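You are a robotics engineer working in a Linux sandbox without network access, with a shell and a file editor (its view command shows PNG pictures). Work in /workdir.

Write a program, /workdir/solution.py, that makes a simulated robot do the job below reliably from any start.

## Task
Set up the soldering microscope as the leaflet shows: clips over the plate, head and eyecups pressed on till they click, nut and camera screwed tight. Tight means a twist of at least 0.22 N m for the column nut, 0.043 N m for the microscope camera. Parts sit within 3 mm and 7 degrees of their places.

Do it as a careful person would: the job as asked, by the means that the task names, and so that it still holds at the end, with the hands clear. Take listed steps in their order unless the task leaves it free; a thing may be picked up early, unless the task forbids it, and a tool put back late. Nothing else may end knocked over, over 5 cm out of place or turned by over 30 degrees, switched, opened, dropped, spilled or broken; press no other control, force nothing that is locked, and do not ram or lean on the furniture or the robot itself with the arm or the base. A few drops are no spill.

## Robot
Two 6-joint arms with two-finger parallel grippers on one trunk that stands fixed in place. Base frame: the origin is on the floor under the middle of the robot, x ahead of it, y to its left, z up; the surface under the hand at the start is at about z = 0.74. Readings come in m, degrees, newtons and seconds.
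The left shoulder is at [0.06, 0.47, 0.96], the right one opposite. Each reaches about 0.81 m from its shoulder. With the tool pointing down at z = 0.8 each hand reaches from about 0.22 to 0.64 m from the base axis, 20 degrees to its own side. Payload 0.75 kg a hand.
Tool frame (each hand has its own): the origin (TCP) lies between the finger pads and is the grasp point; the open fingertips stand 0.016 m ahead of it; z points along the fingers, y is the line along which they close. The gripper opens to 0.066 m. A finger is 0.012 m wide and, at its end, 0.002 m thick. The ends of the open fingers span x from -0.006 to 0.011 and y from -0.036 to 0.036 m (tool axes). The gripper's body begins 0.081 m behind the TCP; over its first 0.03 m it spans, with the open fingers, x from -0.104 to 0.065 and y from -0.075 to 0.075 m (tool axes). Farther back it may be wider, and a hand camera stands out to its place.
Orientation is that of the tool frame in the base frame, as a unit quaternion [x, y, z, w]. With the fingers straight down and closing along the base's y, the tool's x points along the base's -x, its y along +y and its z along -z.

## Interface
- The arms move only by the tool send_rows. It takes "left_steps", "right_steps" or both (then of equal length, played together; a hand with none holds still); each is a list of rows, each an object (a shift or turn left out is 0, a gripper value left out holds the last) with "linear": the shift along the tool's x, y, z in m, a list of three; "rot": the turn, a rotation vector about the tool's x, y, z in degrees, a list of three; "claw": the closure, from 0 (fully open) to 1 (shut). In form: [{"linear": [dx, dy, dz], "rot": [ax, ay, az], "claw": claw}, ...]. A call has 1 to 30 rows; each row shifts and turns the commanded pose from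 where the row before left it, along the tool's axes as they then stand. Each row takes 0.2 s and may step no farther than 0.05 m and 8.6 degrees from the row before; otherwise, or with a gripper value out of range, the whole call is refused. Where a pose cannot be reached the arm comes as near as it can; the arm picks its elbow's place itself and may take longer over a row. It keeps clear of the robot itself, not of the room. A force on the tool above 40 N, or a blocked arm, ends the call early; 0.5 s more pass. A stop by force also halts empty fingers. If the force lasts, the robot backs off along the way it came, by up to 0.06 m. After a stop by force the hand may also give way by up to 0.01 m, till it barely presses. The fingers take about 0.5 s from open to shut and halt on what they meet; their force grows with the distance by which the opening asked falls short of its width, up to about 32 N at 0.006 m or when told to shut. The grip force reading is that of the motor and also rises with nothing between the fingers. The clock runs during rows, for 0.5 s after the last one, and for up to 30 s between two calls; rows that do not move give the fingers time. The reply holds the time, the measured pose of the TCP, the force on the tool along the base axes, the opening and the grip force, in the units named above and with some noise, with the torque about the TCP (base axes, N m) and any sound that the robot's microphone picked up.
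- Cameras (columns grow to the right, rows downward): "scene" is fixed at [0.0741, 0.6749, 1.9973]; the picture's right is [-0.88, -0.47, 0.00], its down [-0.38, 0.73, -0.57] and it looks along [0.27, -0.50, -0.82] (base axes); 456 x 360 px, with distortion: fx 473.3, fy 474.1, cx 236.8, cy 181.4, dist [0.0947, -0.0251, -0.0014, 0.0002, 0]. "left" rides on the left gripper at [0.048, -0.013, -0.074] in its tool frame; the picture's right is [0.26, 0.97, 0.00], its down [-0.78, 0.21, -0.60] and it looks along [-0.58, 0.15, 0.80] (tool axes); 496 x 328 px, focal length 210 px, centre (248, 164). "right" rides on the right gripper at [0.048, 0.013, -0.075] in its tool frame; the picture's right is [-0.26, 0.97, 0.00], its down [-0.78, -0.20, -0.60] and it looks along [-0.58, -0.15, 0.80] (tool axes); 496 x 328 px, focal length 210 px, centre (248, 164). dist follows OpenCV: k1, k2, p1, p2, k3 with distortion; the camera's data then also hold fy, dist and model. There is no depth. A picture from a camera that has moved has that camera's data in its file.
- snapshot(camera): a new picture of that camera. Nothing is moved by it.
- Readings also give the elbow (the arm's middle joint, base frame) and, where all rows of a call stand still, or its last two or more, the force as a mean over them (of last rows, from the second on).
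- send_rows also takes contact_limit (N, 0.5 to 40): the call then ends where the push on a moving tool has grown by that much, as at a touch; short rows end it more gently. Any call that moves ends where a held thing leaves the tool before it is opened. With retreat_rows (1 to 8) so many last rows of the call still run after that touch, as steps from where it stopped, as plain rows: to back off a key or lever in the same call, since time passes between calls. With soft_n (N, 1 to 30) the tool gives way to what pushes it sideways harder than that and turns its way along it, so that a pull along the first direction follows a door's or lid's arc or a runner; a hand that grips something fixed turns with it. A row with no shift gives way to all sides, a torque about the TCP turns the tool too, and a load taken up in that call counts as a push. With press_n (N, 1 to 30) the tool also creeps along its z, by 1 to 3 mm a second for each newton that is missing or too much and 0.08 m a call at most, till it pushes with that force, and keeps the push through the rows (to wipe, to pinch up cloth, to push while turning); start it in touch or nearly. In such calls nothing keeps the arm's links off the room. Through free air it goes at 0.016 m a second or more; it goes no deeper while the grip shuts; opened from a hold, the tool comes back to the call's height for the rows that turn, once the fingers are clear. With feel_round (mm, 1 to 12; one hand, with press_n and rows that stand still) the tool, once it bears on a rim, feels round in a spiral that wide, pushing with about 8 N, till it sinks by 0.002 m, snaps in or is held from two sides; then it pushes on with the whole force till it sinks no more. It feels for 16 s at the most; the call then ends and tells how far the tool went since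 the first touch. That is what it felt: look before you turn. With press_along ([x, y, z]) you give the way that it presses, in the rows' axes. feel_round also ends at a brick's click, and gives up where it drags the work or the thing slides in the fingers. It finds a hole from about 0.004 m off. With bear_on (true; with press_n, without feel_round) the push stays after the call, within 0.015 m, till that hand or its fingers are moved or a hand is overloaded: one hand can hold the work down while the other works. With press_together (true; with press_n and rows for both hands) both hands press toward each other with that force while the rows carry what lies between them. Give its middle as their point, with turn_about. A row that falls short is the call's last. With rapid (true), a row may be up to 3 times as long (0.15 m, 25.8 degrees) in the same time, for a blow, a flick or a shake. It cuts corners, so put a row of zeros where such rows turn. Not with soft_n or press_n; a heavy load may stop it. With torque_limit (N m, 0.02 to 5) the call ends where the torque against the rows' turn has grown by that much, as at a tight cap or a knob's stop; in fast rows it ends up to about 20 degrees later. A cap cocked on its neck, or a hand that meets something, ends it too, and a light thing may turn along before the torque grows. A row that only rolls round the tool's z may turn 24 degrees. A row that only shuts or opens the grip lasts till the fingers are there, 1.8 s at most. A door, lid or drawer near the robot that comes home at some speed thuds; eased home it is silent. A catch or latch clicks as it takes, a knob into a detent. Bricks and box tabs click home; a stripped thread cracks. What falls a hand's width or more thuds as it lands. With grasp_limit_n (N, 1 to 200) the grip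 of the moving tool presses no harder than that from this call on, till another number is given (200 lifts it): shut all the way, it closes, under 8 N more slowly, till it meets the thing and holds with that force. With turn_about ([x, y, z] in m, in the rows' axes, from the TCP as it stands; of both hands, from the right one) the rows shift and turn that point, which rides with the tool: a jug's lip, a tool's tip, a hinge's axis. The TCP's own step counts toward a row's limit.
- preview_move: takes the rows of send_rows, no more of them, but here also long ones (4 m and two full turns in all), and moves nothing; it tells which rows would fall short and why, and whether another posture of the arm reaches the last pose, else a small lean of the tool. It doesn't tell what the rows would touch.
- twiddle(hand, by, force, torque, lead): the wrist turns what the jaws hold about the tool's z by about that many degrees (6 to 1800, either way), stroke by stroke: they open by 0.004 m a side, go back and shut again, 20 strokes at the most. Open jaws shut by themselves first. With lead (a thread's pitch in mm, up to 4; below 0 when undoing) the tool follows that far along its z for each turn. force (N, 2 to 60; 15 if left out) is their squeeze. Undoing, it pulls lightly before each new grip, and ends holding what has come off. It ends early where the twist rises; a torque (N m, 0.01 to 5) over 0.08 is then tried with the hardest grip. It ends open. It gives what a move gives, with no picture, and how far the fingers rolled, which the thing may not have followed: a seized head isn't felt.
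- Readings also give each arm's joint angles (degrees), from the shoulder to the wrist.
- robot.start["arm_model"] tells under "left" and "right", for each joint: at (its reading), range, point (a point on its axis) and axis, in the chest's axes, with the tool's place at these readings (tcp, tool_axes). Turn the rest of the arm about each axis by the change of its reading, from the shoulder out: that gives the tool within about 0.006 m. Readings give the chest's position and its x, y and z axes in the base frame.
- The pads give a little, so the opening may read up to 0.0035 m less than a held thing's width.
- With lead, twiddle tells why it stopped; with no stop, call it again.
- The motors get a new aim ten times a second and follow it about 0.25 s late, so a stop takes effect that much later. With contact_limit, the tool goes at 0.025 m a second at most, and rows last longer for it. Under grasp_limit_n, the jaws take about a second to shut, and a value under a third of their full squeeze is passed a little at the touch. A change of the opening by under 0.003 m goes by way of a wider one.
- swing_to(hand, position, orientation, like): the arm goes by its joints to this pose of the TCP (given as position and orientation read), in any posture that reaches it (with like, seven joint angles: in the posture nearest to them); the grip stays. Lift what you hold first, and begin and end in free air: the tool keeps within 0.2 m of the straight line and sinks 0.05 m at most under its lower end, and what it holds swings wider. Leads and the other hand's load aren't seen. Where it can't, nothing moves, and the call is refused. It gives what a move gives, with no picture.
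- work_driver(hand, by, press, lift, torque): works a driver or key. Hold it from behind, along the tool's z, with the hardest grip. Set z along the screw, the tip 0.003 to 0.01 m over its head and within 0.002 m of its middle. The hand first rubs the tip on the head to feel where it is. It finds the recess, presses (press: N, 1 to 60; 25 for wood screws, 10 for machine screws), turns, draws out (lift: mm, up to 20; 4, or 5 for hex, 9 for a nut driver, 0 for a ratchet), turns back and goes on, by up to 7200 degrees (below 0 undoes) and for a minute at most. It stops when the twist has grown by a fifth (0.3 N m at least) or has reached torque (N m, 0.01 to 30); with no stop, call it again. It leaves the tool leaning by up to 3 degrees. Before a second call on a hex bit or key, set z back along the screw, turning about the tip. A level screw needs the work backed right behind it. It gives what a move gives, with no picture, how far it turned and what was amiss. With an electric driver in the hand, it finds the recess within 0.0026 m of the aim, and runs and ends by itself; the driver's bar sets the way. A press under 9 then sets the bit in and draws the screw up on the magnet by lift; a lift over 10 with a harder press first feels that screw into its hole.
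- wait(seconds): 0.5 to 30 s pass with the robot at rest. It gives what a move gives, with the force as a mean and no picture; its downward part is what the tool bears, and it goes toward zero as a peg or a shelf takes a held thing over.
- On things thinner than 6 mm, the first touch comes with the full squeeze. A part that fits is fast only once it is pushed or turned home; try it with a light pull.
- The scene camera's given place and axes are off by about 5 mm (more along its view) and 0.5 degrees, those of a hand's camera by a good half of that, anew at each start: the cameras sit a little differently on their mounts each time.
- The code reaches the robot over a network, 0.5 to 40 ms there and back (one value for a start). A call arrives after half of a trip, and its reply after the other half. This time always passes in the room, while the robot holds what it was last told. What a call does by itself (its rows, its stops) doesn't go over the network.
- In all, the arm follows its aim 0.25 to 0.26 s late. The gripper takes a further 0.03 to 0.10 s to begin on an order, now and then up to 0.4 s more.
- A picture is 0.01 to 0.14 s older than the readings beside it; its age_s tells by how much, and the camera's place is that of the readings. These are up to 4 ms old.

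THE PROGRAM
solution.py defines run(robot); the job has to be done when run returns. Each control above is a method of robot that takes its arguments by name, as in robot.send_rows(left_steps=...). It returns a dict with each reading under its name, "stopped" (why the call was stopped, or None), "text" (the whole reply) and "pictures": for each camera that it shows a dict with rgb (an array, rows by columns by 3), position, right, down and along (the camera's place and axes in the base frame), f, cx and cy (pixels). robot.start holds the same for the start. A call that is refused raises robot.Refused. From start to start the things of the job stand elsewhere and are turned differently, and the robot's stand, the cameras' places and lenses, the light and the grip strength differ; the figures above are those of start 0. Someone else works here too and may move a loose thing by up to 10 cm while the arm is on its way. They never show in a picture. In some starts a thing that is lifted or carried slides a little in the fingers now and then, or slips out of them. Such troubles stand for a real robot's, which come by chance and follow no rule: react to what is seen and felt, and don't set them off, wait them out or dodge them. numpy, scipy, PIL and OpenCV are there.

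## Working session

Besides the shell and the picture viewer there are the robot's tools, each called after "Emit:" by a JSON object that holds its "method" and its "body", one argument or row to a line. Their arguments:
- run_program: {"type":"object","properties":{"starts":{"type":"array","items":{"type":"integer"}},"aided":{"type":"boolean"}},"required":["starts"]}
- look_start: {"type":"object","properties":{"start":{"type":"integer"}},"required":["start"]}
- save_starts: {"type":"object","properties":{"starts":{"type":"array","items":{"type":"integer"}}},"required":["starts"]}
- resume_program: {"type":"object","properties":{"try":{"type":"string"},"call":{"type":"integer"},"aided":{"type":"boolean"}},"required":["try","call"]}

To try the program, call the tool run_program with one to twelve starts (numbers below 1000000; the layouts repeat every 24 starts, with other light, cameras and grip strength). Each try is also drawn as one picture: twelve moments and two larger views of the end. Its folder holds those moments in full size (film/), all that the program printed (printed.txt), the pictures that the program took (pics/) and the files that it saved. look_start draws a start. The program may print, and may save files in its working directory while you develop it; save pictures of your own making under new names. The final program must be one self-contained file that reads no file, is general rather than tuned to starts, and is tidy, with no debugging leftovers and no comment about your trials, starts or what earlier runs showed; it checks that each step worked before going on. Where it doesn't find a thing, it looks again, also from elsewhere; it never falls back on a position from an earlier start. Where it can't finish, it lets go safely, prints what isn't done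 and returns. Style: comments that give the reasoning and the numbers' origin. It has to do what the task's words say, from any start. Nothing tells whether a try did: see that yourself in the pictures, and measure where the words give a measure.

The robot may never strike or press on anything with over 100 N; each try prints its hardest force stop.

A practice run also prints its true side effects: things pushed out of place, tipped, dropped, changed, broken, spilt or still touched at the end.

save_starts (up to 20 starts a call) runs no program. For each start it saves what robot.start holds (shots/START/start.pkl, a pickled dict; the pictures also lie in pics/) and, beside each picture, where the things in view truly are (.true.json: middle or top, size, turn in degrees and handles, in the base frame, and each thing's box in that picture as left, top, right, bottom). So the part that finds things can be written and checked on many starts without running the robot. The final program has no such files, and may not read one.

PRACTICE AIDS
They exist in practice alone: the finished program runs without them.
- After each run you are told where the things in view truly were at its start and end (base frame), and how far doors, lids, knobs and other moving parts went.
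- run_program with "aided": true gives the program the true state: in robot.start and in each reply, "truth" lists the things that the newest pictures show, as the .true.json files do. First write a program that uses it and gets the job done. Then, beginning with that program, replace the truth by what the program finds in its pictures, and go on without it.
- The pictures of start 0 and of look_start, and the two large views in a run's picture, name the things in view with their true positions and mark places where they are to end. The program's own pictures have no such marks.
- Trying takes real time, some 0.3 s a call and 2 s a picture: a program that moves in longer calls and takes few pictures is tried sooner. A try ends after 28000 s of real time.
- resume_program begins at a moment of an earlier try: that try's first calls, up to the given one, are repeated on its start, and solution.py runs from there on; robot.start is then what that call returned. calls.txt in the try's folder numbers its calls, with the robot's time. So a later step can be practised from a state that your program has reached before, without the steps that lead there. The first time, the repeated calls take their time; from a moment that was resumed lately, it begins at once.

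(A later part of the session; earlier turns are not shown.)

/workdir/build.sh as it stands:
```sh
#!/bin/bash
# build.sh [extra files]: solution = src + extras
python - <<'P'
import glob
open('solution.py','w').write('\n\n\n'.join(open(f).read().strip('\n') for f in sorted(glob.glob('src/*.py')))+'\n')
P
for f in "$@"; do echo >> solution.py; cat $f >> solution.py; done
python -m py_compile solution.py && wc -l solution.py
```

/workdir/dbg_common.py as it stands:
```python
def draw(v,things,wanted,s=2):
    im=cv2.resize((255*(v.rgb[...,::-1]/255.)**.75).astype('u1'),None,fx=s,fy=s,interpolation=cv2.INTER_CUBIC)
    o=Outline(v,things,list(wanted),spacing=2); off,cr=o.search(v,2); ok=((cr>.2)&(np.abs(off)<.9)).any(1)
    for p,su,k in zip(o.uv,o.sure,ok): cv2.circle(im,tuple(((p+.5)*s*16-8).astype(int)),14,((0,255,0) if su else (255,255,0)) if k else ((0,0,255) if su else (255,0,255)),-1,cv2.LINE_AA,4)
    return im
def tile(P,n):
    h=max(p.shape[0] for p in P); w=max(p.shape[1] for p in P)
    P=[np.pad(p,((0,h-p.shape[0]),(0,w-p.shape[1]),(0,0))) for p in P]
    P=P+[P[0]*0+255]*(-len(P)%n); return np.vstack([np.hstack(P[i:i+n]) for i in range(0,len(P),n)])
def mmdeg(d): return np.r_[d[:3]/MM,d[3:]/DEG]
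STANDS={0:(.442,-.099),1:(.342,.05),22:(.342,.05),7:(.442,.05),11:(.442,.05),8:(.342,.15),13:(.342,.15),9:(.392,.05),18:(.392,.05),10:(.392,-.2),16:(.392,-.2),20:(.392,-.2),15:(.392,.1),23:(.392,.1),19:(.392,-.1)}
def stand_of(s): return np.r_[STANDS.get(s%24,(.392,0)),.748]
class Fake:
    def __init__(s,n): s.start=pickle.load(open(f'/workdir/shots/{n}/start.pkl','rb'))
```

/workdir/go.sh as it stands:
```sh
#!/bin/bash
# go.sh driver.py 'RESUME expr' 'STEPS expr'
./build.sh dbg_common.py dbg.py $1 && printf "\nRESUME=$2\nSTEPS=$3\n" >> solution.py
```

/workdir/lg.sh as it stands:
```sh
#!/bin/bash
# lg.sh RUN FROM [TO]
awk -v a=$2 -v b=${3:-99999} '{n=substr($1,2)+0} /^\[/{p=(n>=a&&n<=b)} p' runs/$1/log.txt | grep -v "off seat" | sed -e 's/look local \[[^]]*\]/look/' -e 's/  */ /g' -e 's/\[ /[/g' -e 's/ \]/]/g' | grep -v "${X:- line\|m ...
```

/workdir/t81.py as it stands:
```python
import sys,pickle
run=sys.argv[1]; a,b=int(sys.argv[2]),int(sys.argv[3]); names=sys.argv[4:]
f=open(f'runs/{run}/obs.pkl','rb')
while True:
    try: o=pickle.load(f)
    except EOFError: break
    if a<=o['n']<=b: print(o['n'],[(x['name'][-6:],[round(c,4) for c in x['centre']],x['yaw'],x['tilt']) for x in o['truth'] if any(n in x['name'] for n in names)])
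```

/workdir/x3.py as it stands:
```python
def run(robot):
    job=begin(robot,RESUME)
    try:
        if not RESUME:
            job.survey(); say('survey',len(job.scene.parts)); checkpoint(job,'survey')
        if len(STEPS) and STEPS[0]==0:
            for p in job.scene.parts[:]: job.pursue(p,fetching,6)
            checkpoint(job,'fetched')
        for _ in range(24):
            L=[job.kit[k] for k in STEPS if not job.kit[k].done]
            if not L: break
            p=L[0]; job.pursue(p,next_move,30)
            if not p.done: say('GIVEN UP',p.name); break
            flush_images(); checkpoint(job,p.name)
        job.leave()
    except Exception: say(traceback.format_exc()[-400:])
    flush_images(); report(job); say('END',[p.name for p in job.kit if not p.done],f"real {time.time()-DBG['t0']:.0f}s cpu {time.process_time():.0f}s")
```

```bash
cd /workdir; X=mass W=250 ./lg.sh 063_start95 539 640 | sed 's/| zoom body[^|]*|/|/' | grep -v " line \| grip "; python t81.py 063_start95 565 640 head
```

```text
[539] PLAN microscope head right cost 4.4 lean 30 rank 1 final True 0s
[542] look stand [0.5 -0.2 -0.] 0.00 | microscope head 0.74/638 d[-0.2 0.1 -0. -0.1 -0.1 -0.] truth-me [-0.2 0. -0.2] tilt 0/0
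[544] look stand [0.5 -0.2 -0.] 0.00 | microscope head 0.76/1235 d[-0.2 0.1 -0. 0. 0. 0.] truth-me [-0.1 -0.1 -0.2] tilt 0/0
[548] PRINT Trying again: the fingers do not get round the microscope head.
[550] PLAN microscope head right cost 7.7 lean 30 rank 1 final True 0s
[554] look stand [0.5 -0.2 -0.] 0.00 | microscope head 0.75/630 d[0.1 0.1 0.1 -0. -0. 0.2] truth-me [-0.1 -0.3 -0.3] tilt 0/0
[556] look stand [0.5 -0.2 -0.] 0.00 | microscope head 0.78/1218 d[-0.1 0.1 0. -0. 0.1 -0.] truth-me [-0.1 -0.4 -0.3] tilt 0/0
[562] look stand [0.5 -0.2 -0.] 0.00 | held 0.66/508 d[-1. 0.1 -1.1 0.3 -0.2 -0.1] truth-me [0.1 -0.7 -0.8] tilt 0/1
[565] look stand [0.4 -0.3 -0.1] 0.62 | held 0.74/505 d[0.1 -0.3 -0.4 0.7 0.3 -0.1] truth-me [0.1 -0.1 -0.7] tilt 1/1
[567] look stand [0.3 -0.3 -0.1] 0.62 | held 0.65/504 d[0. 0.1 0.3 -0.3 0.1 0.] truth-me [0.4 0.2 -0.4] tilt 2/1
[569] touch() h 14.7 -> 6.5 off [0.5 1.1 0.5 -0.2 -0.] F [5.2 10.7 -2.8]
[570] look stand [0.2 -0.4 -0.1] 0.50 | held 0.64/500 d[-0. 0.1 0.4 -1. 0.6 0.8] truth-me [1.2 -0.8 -0.3] tilt 1/1
[571] stir(2, 0) h 6.5 -> 6.1 off [-0.8 -1.1 -0.5 -0.1 0.1] F [8.8 16.8 1.7]
[572] press step [-1.4 -3.6 -0.6 -0.4 -0.2 0.6] F [8.5 16.4 0.6]
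[573] press step [1.5 -1.2 -4.5 0.6 0.3 -1.] F [-2.6 -0.2 10.]
[574] press step [-0.3 -1.4 -2.8 -0.6 -0.3 0.8] F [2.7 9.3 16.5]
[575] press step [0.4 0.9 -0.8 0.6 0.3 -0.9] F [2. 5. 24.5]
[576] press step [-0. -0.2 -0.4 -0.3 0.1 -0.2] F [-5.9 -8. 23.5]
[577] press step [0.2 0.7 -1. 0. 0.3 0.2] F [-5.4 -3.5 28.4]
[578] press step [0.2 0.4 -0.3 0.1 -0.1 -0.] F [-5.1 -3.5 31.2]
[578] press() h 6.1 -> 0.0 off [-0.8 -1.4 -0.5 0.3 -0.3] F [-5.1 -3.5 31.2]
[579] stir(1, 0) h 0.0 -> 1.4 off [-0.3 -2.5 -0.4 0.5 -0.3] F [-9.1 -16.8 -3.4]
[580] look stand [0.2 -0.5 -0.2] 0.75 | held 0.70/455 d[0. 0.2 -1.8 3.2 -4.6 1.8] truth-me [1.1 0.7 0.5] tilt 5/4
[581] stir(1, 0) h 2.4 -> 3.2 off [2.5 -1.5 -0.1 -0.4 -0.3] F [-9.1 -16.7 -6.1]
[582] look stand [0.2 -0.5 -0.2] 0.75 | held 0.70/507 d[0.7 0.1 0.1 1.1 -2.8 2.3] truth-me [0.3 -0.3 -0.1] tilt 4/3
[582] PRINT Trying again: the right arm does not reach that far.
[584] look stand [0.3 -0.5 -0.2] 0.72 | held 0.72/506 d[0. -0. 0. 0. 0. 0.1] truth-me [0.2 0.6 -0.1] tilt 4/3
[584] PRINT Trying again: as it is held, the microscope head cannot be put there.
[586] look stand [0.3 -0.5 -0.2] 0.75 | held 0.74/500 d[0. -0. 0.1 -0.1 -0. 0.2] truth-me [1.1 0.5 -0.] tilt 4/3
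[600] PLAN microscope head left cost 0.0 lean 0 rank 0 final True 0s
[603] look stand [0.5 -0.3 -0.1] 0.77 | microscope head 0.71/661 d[0.6 0.5 0.1 0.4 -0.7 0.3] truth-me [-0.2 -0.1 -0.2] tilt 5/6
[605] look stand [0.6 -0.2 -0.1] 0.78 | microscope head 0.70/1275 d[0.1 0.2 0.2 0.1 -0.1 -0.] truth-me [-0.2 -0.3 -0.3] tilt 5/6
[612] look stand [0.6 -0.3 -0.] 0.74 | held 0.68/550 d[-0.1 0.1 -0.4 -0.6 0.2 -0.4] truth-me [1. -0.5 -0.8] tilt 5/6
[613] stir(1, 0) h 2.8 -> 3.2 off [1. -0.2 0.2 -0.3 -0.6] F [10.9 -9.8 2.]
[614] look stand [0.7 -0.3 -0.] 0.77 | held 0.71/594 d[0.2 -0.1 0.1 -0.2 1. -0.3] truth-me [0.6 -0.8 -0.7] tilt 1/1
[615] stir(2, 0) h 3.0 -> 2.9 off [0.6 -0. 0.2 -0.2 -0.2] F [9.1 -9.2 2.1]
[616] press step [0. 0.2 -0.1 -0.1 0. -0.] F [5.8 -6.1 11.]
[617] press step [-1. 1. -0.4 0.2 0.3 -0.1] F [4.3 -2. 12.4]
[618] REPLY send_rows None {'heard': 'snap'}
[618] press step [-0.9 1.1 -2.8 0.4 0.2 -0.] F [3.8 -1.6 13.1]
[618] press() h 2.9 -> 0.0 off [-1.8 2.9 0.7 0.3 -0.3] F [3.8 -1.6 13.1]
[619] stir(1, 0) h 0.0 -> -0.1 off [-1.3 2.2 0.6 0.2 -0.2] F [-0.8 2.8 5.8]
[620] look stand [0.7 -0.3 -0.] 0.79 | held 0.72/586 d[-0.4 0. -1.6 0.1 -2.3 -1.8] truth-me [0.4 -0.2 -0.5] tilt 2/2
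[621] stir(1, 0) h 1.1 -> 1.1 off [-0.9 0.7 0.1 0. -0.4] F [-7.3 9.9 0.7]
[622] look stand [0.7 -0.3 -0.] 0.73 | held 0.73/611 d[0.4 0. -0.1 -0.1 -1.4 -2.] truth-me [0.8 -0.2 -0.6] tilt 2/1
[623] stir(1, 0) h 1.1 -> 1.4 off [-0.2 0.7 0.3 0.2 -0.1] F [-7.6 10. 0.3]
[624] look stand [0.7 -0.3 0.] 0.69 | held 0.76/587 d[0.2 -0.1 0.2 -0.2 -1.8 -1.9] truth-me [0.6 -0.5 -0.5] tilt 2/1
[625] stir(1, 0) h 1.1 -> 1.3 off [-0.3 0.8 -0. 0.3 -0.2] F [-7.1 10.5 0.]
[626] look stand [0.7 -0.3 0.] 0.73 | held 0.73/582 d[0.4 0. -0. -0.1 -1.9 -1.7] truth-me [0.1 -0. -0.5] tilt 2/2
[627] stir(1, 0) h 1.1 -> 1.2 off [0.4 0.8 -0. -0. 0.5] F [-7. 10.3 0.2]
[628] look stand [0.7 -0.3 0.] 0.75 | held 0.70/592 d[0.1 -0. 0.1 0.1 -1.4 -0.6] truth-me [0.2 -0.1 -0.4] tilt 2/1
[628] click() h 2.8 -> 0.9 off [0.8 -0.4 -1.2 -0.9 1.2] F [-7. 10.3 0.2]
[632] look stand [0.7 -0.2 0.] 0.77 | microscope head 0.70/673 d[0.5 -0.1 -0.5 -0.6 -0.7 0.] truth-me [0. -0.4 0.2] tilt 2/2
[632] settle microscope head [1.9 0.4 2.4 1.7]
[632] CHECKPOINT microscope head real 412s cpu 14s
[636] END ['eyepiece', 'eyepiece', 'eyecup', 'eyecup', 'camera adapter', 'microscope camera'] real 414s cpu 14s
565 [('e head', [0.344, 0.102, 0.991], -89.0, 1)]
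567 [('e head', [0.343, 0.102, 0.979], -89.0, 2)]
570 [('e head', [0.345, 0.1, 0.971], -89.0, 1)]
580 [('e head', [0.345, 0.099, 0.967], -93.0, 5)]
582 [('e head', [0.346, 0.099, 0.967], -92.0, 4)]
584 [('e head', [0.346, 0.1, 0.967], -92.0, 4)]
586 [('e head', [0.347, 0.1, 0.967], -92.0, 4)]
603 [('e head', [0.343, 0.097, 0.966], -92.0, 5)]
605 [('e head', [0.343, 0.097, 0.966], -92.0, 5)]
612 [('e head', [0.344, 0.097, 0.966], -92.0, 5)]
614 [('e head', [0.345, 0.099, 0.967], -89.0, 1)]
620 [('e head', [0.344, 0.1, 0.965], -87.0, 2)]
622 [('e head', [0.344, 0.1, 0.965], -87.0, 2)]
624 [('e head', [0.344, 0.099, 0.965], -87.0, 2)]
626 [('e head', [0.344, 0.1, 0.965], -87.0, 2)]
628 [('e head', [0.344, 0.1, 0.965], -87.0, 2)]
632 [('e head', [0.344, 0.1, 0.965], -87.0, 2)]
```

```bash
cd /workdir; cat t73.py; python t73.py 062; python t73.py 059; for r in runs/062* runs/059*; do grep -B1 "CHECKPOINT zoom" $r/log.txt | head -1 | cut -c1-100; done
```

```text
import sys
A=sys.argv[1:]; sys.argv=sys.argv[:1]
src=open('vh.py').read(); __name__='x'; exec(src)
for run in sorted(sum([glob.glob('runs/'+a+'*') for a in A],[])):
    run=run[5:]; O=load_obs(run); out=[]
    def Y(o):
        y={x['name']:x['yaw']+90 for x in o['truth']}; B=inv(o['board'])
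        return ' '.join(f"{y.get(n,np.nan):2.0f}" for n in('microscope stand','focus arm','zoom body','microscope head'))+f" (me arm {heading((B@o['parts'][4][0])[:,0]):4.1f} head {heading((B@o['parts'][9][0])[:,0]):4.1f})"
    H=[k for k,o in enumerate(O) if o['held']==9]
    if not H: continue
    C=[k for k,o in enumerate(O) if o['held']==15]
    print(run,'last held',Y(O[H[-1]]),'| released',Y(O[min(H[-1]+1,len(O)-1)]),'| cam',C and Y(O[C[-1]])[:11],'| end',Y(O[-1])[:11])
062_start84 last held nan  0 -1 -1 (me arm  0.0 head -0.1) | released nan  0 -1 -1 (me arm -0.0 head -0.5) | cam nan  0 -1   | end  0  0 -2 -2
062_start85 last held  0 -1  1  1 (me arm -0.3 head  0.4) | released  0 -1  1  1 (me arm -0.4 head  0.4) | cam  0  0  0  1 | end nan -1 -3 -
062_start86 last held nan  0 -1  0 (me arm -0.7 head  0.6) | released nan  0 -1  0 (me arm -0.6 head  0.5) | cam nan  0  0   | end  0 -1 -2 -1
062_start87 last held nan  0  0  1 (me arm -0.7 head  1.3) | released nan  0  0  1 (me arm -0.4 head  1.3) | cam  0  0  0  1 | end  0 -1 -3 -3
062_start88 last held nan -1 -1  0 (me arm -0.9 head -0.5) | released nan -1 -1  0 (me arm -1.0 head -0.4) | cam nan -1 -1   | end nan -1 -3 -
062_start89 last held  1  1  2  2 (me arm  1.2 head  2.5) | released  1  1  2  2 (me arm  1.0 head  2.6) | cam  1  1 nan   | end  0  0 nan -
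062_start90 last held nan -1  0 -1 (me arm -0.2 head -0.8) | released nan -1  0 -1 (me arm -0.4 head -0.9) | cam nan -1  1   | end nan -1 -2 -
062_start91 last held nan  0  1  2 (me arm -0.1 head  1.7) | released nan  0  1  2 (me arm -0.2 head  1.5) | cam nan  0  2   | end nan  0 -1 -
062_start92 last held nan  0 -1 -1 (me arm -0.2 head -0.1) | released nan  0 -1 -2 (me arm -0.2 head -1.7) | cam nan  0 -2 - | end nan  0 -3 -
062_start93 last held  0  0  2 -1 (me arm  0.3 head  0.1) | released nan  0  2 -1 (me arm  0.2 head -0.8) | cam nan  0  0 - | end nan  0 -2 -
062_start94 last held nan -1 -1  2 (me arm  0.2 head  1.7) | released nan -1 -1  3 (me arm  0.3 head  2.3) | cam nan  0  1   | end nan -1 -4 -
062_start95 last held  0  0 -6 -10 (me arm  0.6 head -7.8) | released  0  0 -6 -9 (me arm  0.5 head -7.4) | cam [] | end  0  0 -31 -
059_start50 last held nan -2 -2 -1 (me arm -2.4 head -0.8) | released nan -2 -2 -1 (me arm -2.4 head -0.9) | cam nan -2 -1   | end nan -2 -4 -
059_start52 last held  0 -1 -2 -2 (me arm -0.8 head -0.5) | released  0 -1 -2 -2 (me arm -0.5 head -1.6) | cam nan  0  1   | end nan  0 -1  
059_start55 last held  0  0  0  0 (me arm  0.0 head  0.6) | released  0  0  0  0 (me arm  0.1 head  0.5) | cam nan  0 -1 - | end nan -1 -3 -
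059_start56 last held  0  0 -1  2 (me arm -0.0 head  2.4) | released  0  0 -1  2 (me arm -0.0 head  2.4) | cam  0  0  1  4 | end  0 -1 -4  0
059_start58 last held nan  0  1  1 (me arm -0.2 head  1.1) | released nan  0  1  1 (me arm -0.2 head  0.8) | cam nan  0  1   | end nan -1 -2 -
059_start59 last held nan  0  1  0 (me arm  0.1 head  0.7) | released nan  0  1  0 (me arm  0.1 head  0.5) | cam nan  0  2   | end nan  0 -2 -
059_start60 last held nan -1 -2 -1 (me arm -0.7 head -0.6) | released nan -1 -2 -1 (me arm -0.8 head -0.9) | cam nan -1 -2 - | end nan -1 -4 -
059_start61 last held nan -6 -6 -4 (me arm -5.7 head -4.4) | released nan -6 -6 -4 (me arm -5.8 head -4.3) | cam -5 -6 -5 -3 | end -5 -6 -8 -6
059_start62 last held  0  0 -2  1 (me arm -0.5 head  0.9) | released  0  0 -2  1 (me arm -0.5 head  0.7) | cam  0  0 -1  2 | end  0  0 -2  0
059_start63 last held  0  0 -1  1 (me arm  0.7 head  0.6) | released  0  0 -1  1 (me arm  0.7 head  1.0) | cam nan  0 -1   | end nan  0 -3 -
059_start64 last held nan -1 -1 -1 (me arm -1.6 head -0.8) | released nan -1 -1 -1 (me arm -1.9 head -0.9) | cam nan -1 -2 - | end nan -1 -3 -
059_start65 last held  0 -1  1  2 (me arm  0.1 head  1.8) | released  0 -1  1  2 (me arm -0.1 head  1.9) | cam nan -1 -1   | end nan -1 -2 -
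[626]  POINT zoom body best 0 0.54 at0 0.54 turned by -0 now -0.0 [-91.0]
[659]  POINT zoom body best 0 0.50 at0 0.50 turned by -0 now -0.0 [-89.0]
[706]  POINT zoom body best 0 0.48 at0 0.48 turned by 0 now 0.0 [-92.0]
[709]  POINT zoom body best 0 0.75 at0 0.75 turned by 0 now 0.0 [-90.0]
[625]  POINT zoom body best 0 0.43 at0 0.43 turned by -0 now -0.0 [-90.0]
[680]  POINT zoom body best 2 0.34 at0 0.25 turned by 2 now 2.0 [-88.0]
[615]  POINT zoom body best 0 0.48 at0 0.48 turned by -0 now -0.0 [-90.0]
[670]  POINT zoom body best 0 0.41 at0 0.41 turned by 0 now 0.0 [-89.0]
[610]  POINT zoom body best 0 0.29 at0 0.29 turned by -0 now -0.0 [-91.0]
[691]  POINT zoom body best 0 0.59 at0 0.59 turned by -0 now -0.0 [-90.0]
[698]  POINT zoom body best 0 0.46 at0 0.46 turned by 0 now 0.0 [-90.0]
[539]  POINT zoom body best 0 0.57 at0 0.57 turned by 0 now 0.0 [-89.0]
[672]  POINT zoom body best -2 0.58 at0 0.44 turned by -2 now -2.0 [-94.0]
[615]  POINT zoom body best 0 0.53 at0 0.53 turned by 0 now 0.0 [-92.0]
[579]  POINT zoom body best 0 0.56 at0 0.56 turned by -0 now -0.0 [-90.0]
[677]  POINT zoom body best -2 0.42 at0 0.34 turned by -2 now -2.0 [-91.0]
[738]  POINT zoom body best 0 0.49 at0 0.49 turned by -0 now -0.0 [-89.0]
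[704]  POINT zoom body best 0 0.43 at0 0.43 turned by 0 now 0.0 [-89.0]
[991]  POINT zoom body best 0 0.42 at0 0.42 turned by 0 now 0.0 [-93.0]
[890]  POINT zoom body best 0 0.42 at0 0.42 turned by -0 now -0.0 [-95.0]
[777]  POINT zoom body best -2 0.51 at0 0.30 turned by -2 now -2.0 [-92.0]
[748]  POINT zoom body best 0 0.43 at0 0.43 turned by -0 now -0.0 [-89.0]
[780]  POINT zoom body best 0 0.45 at0 0.45 turned by 0 now 0.0 [-91.0]
[766]  POINT zoom body best 0 0.67 at0 0.67 turned by 0 now 0.0 [-90.0]
```

```bash
cd /workdir; ./go.sh x3.py None 'range(16)'; df -h . | tail -1; du -sh runs
```

```text
3119 solution.py
/dev/vda        252G   13G   70G  15% /
9.9G	runs
```

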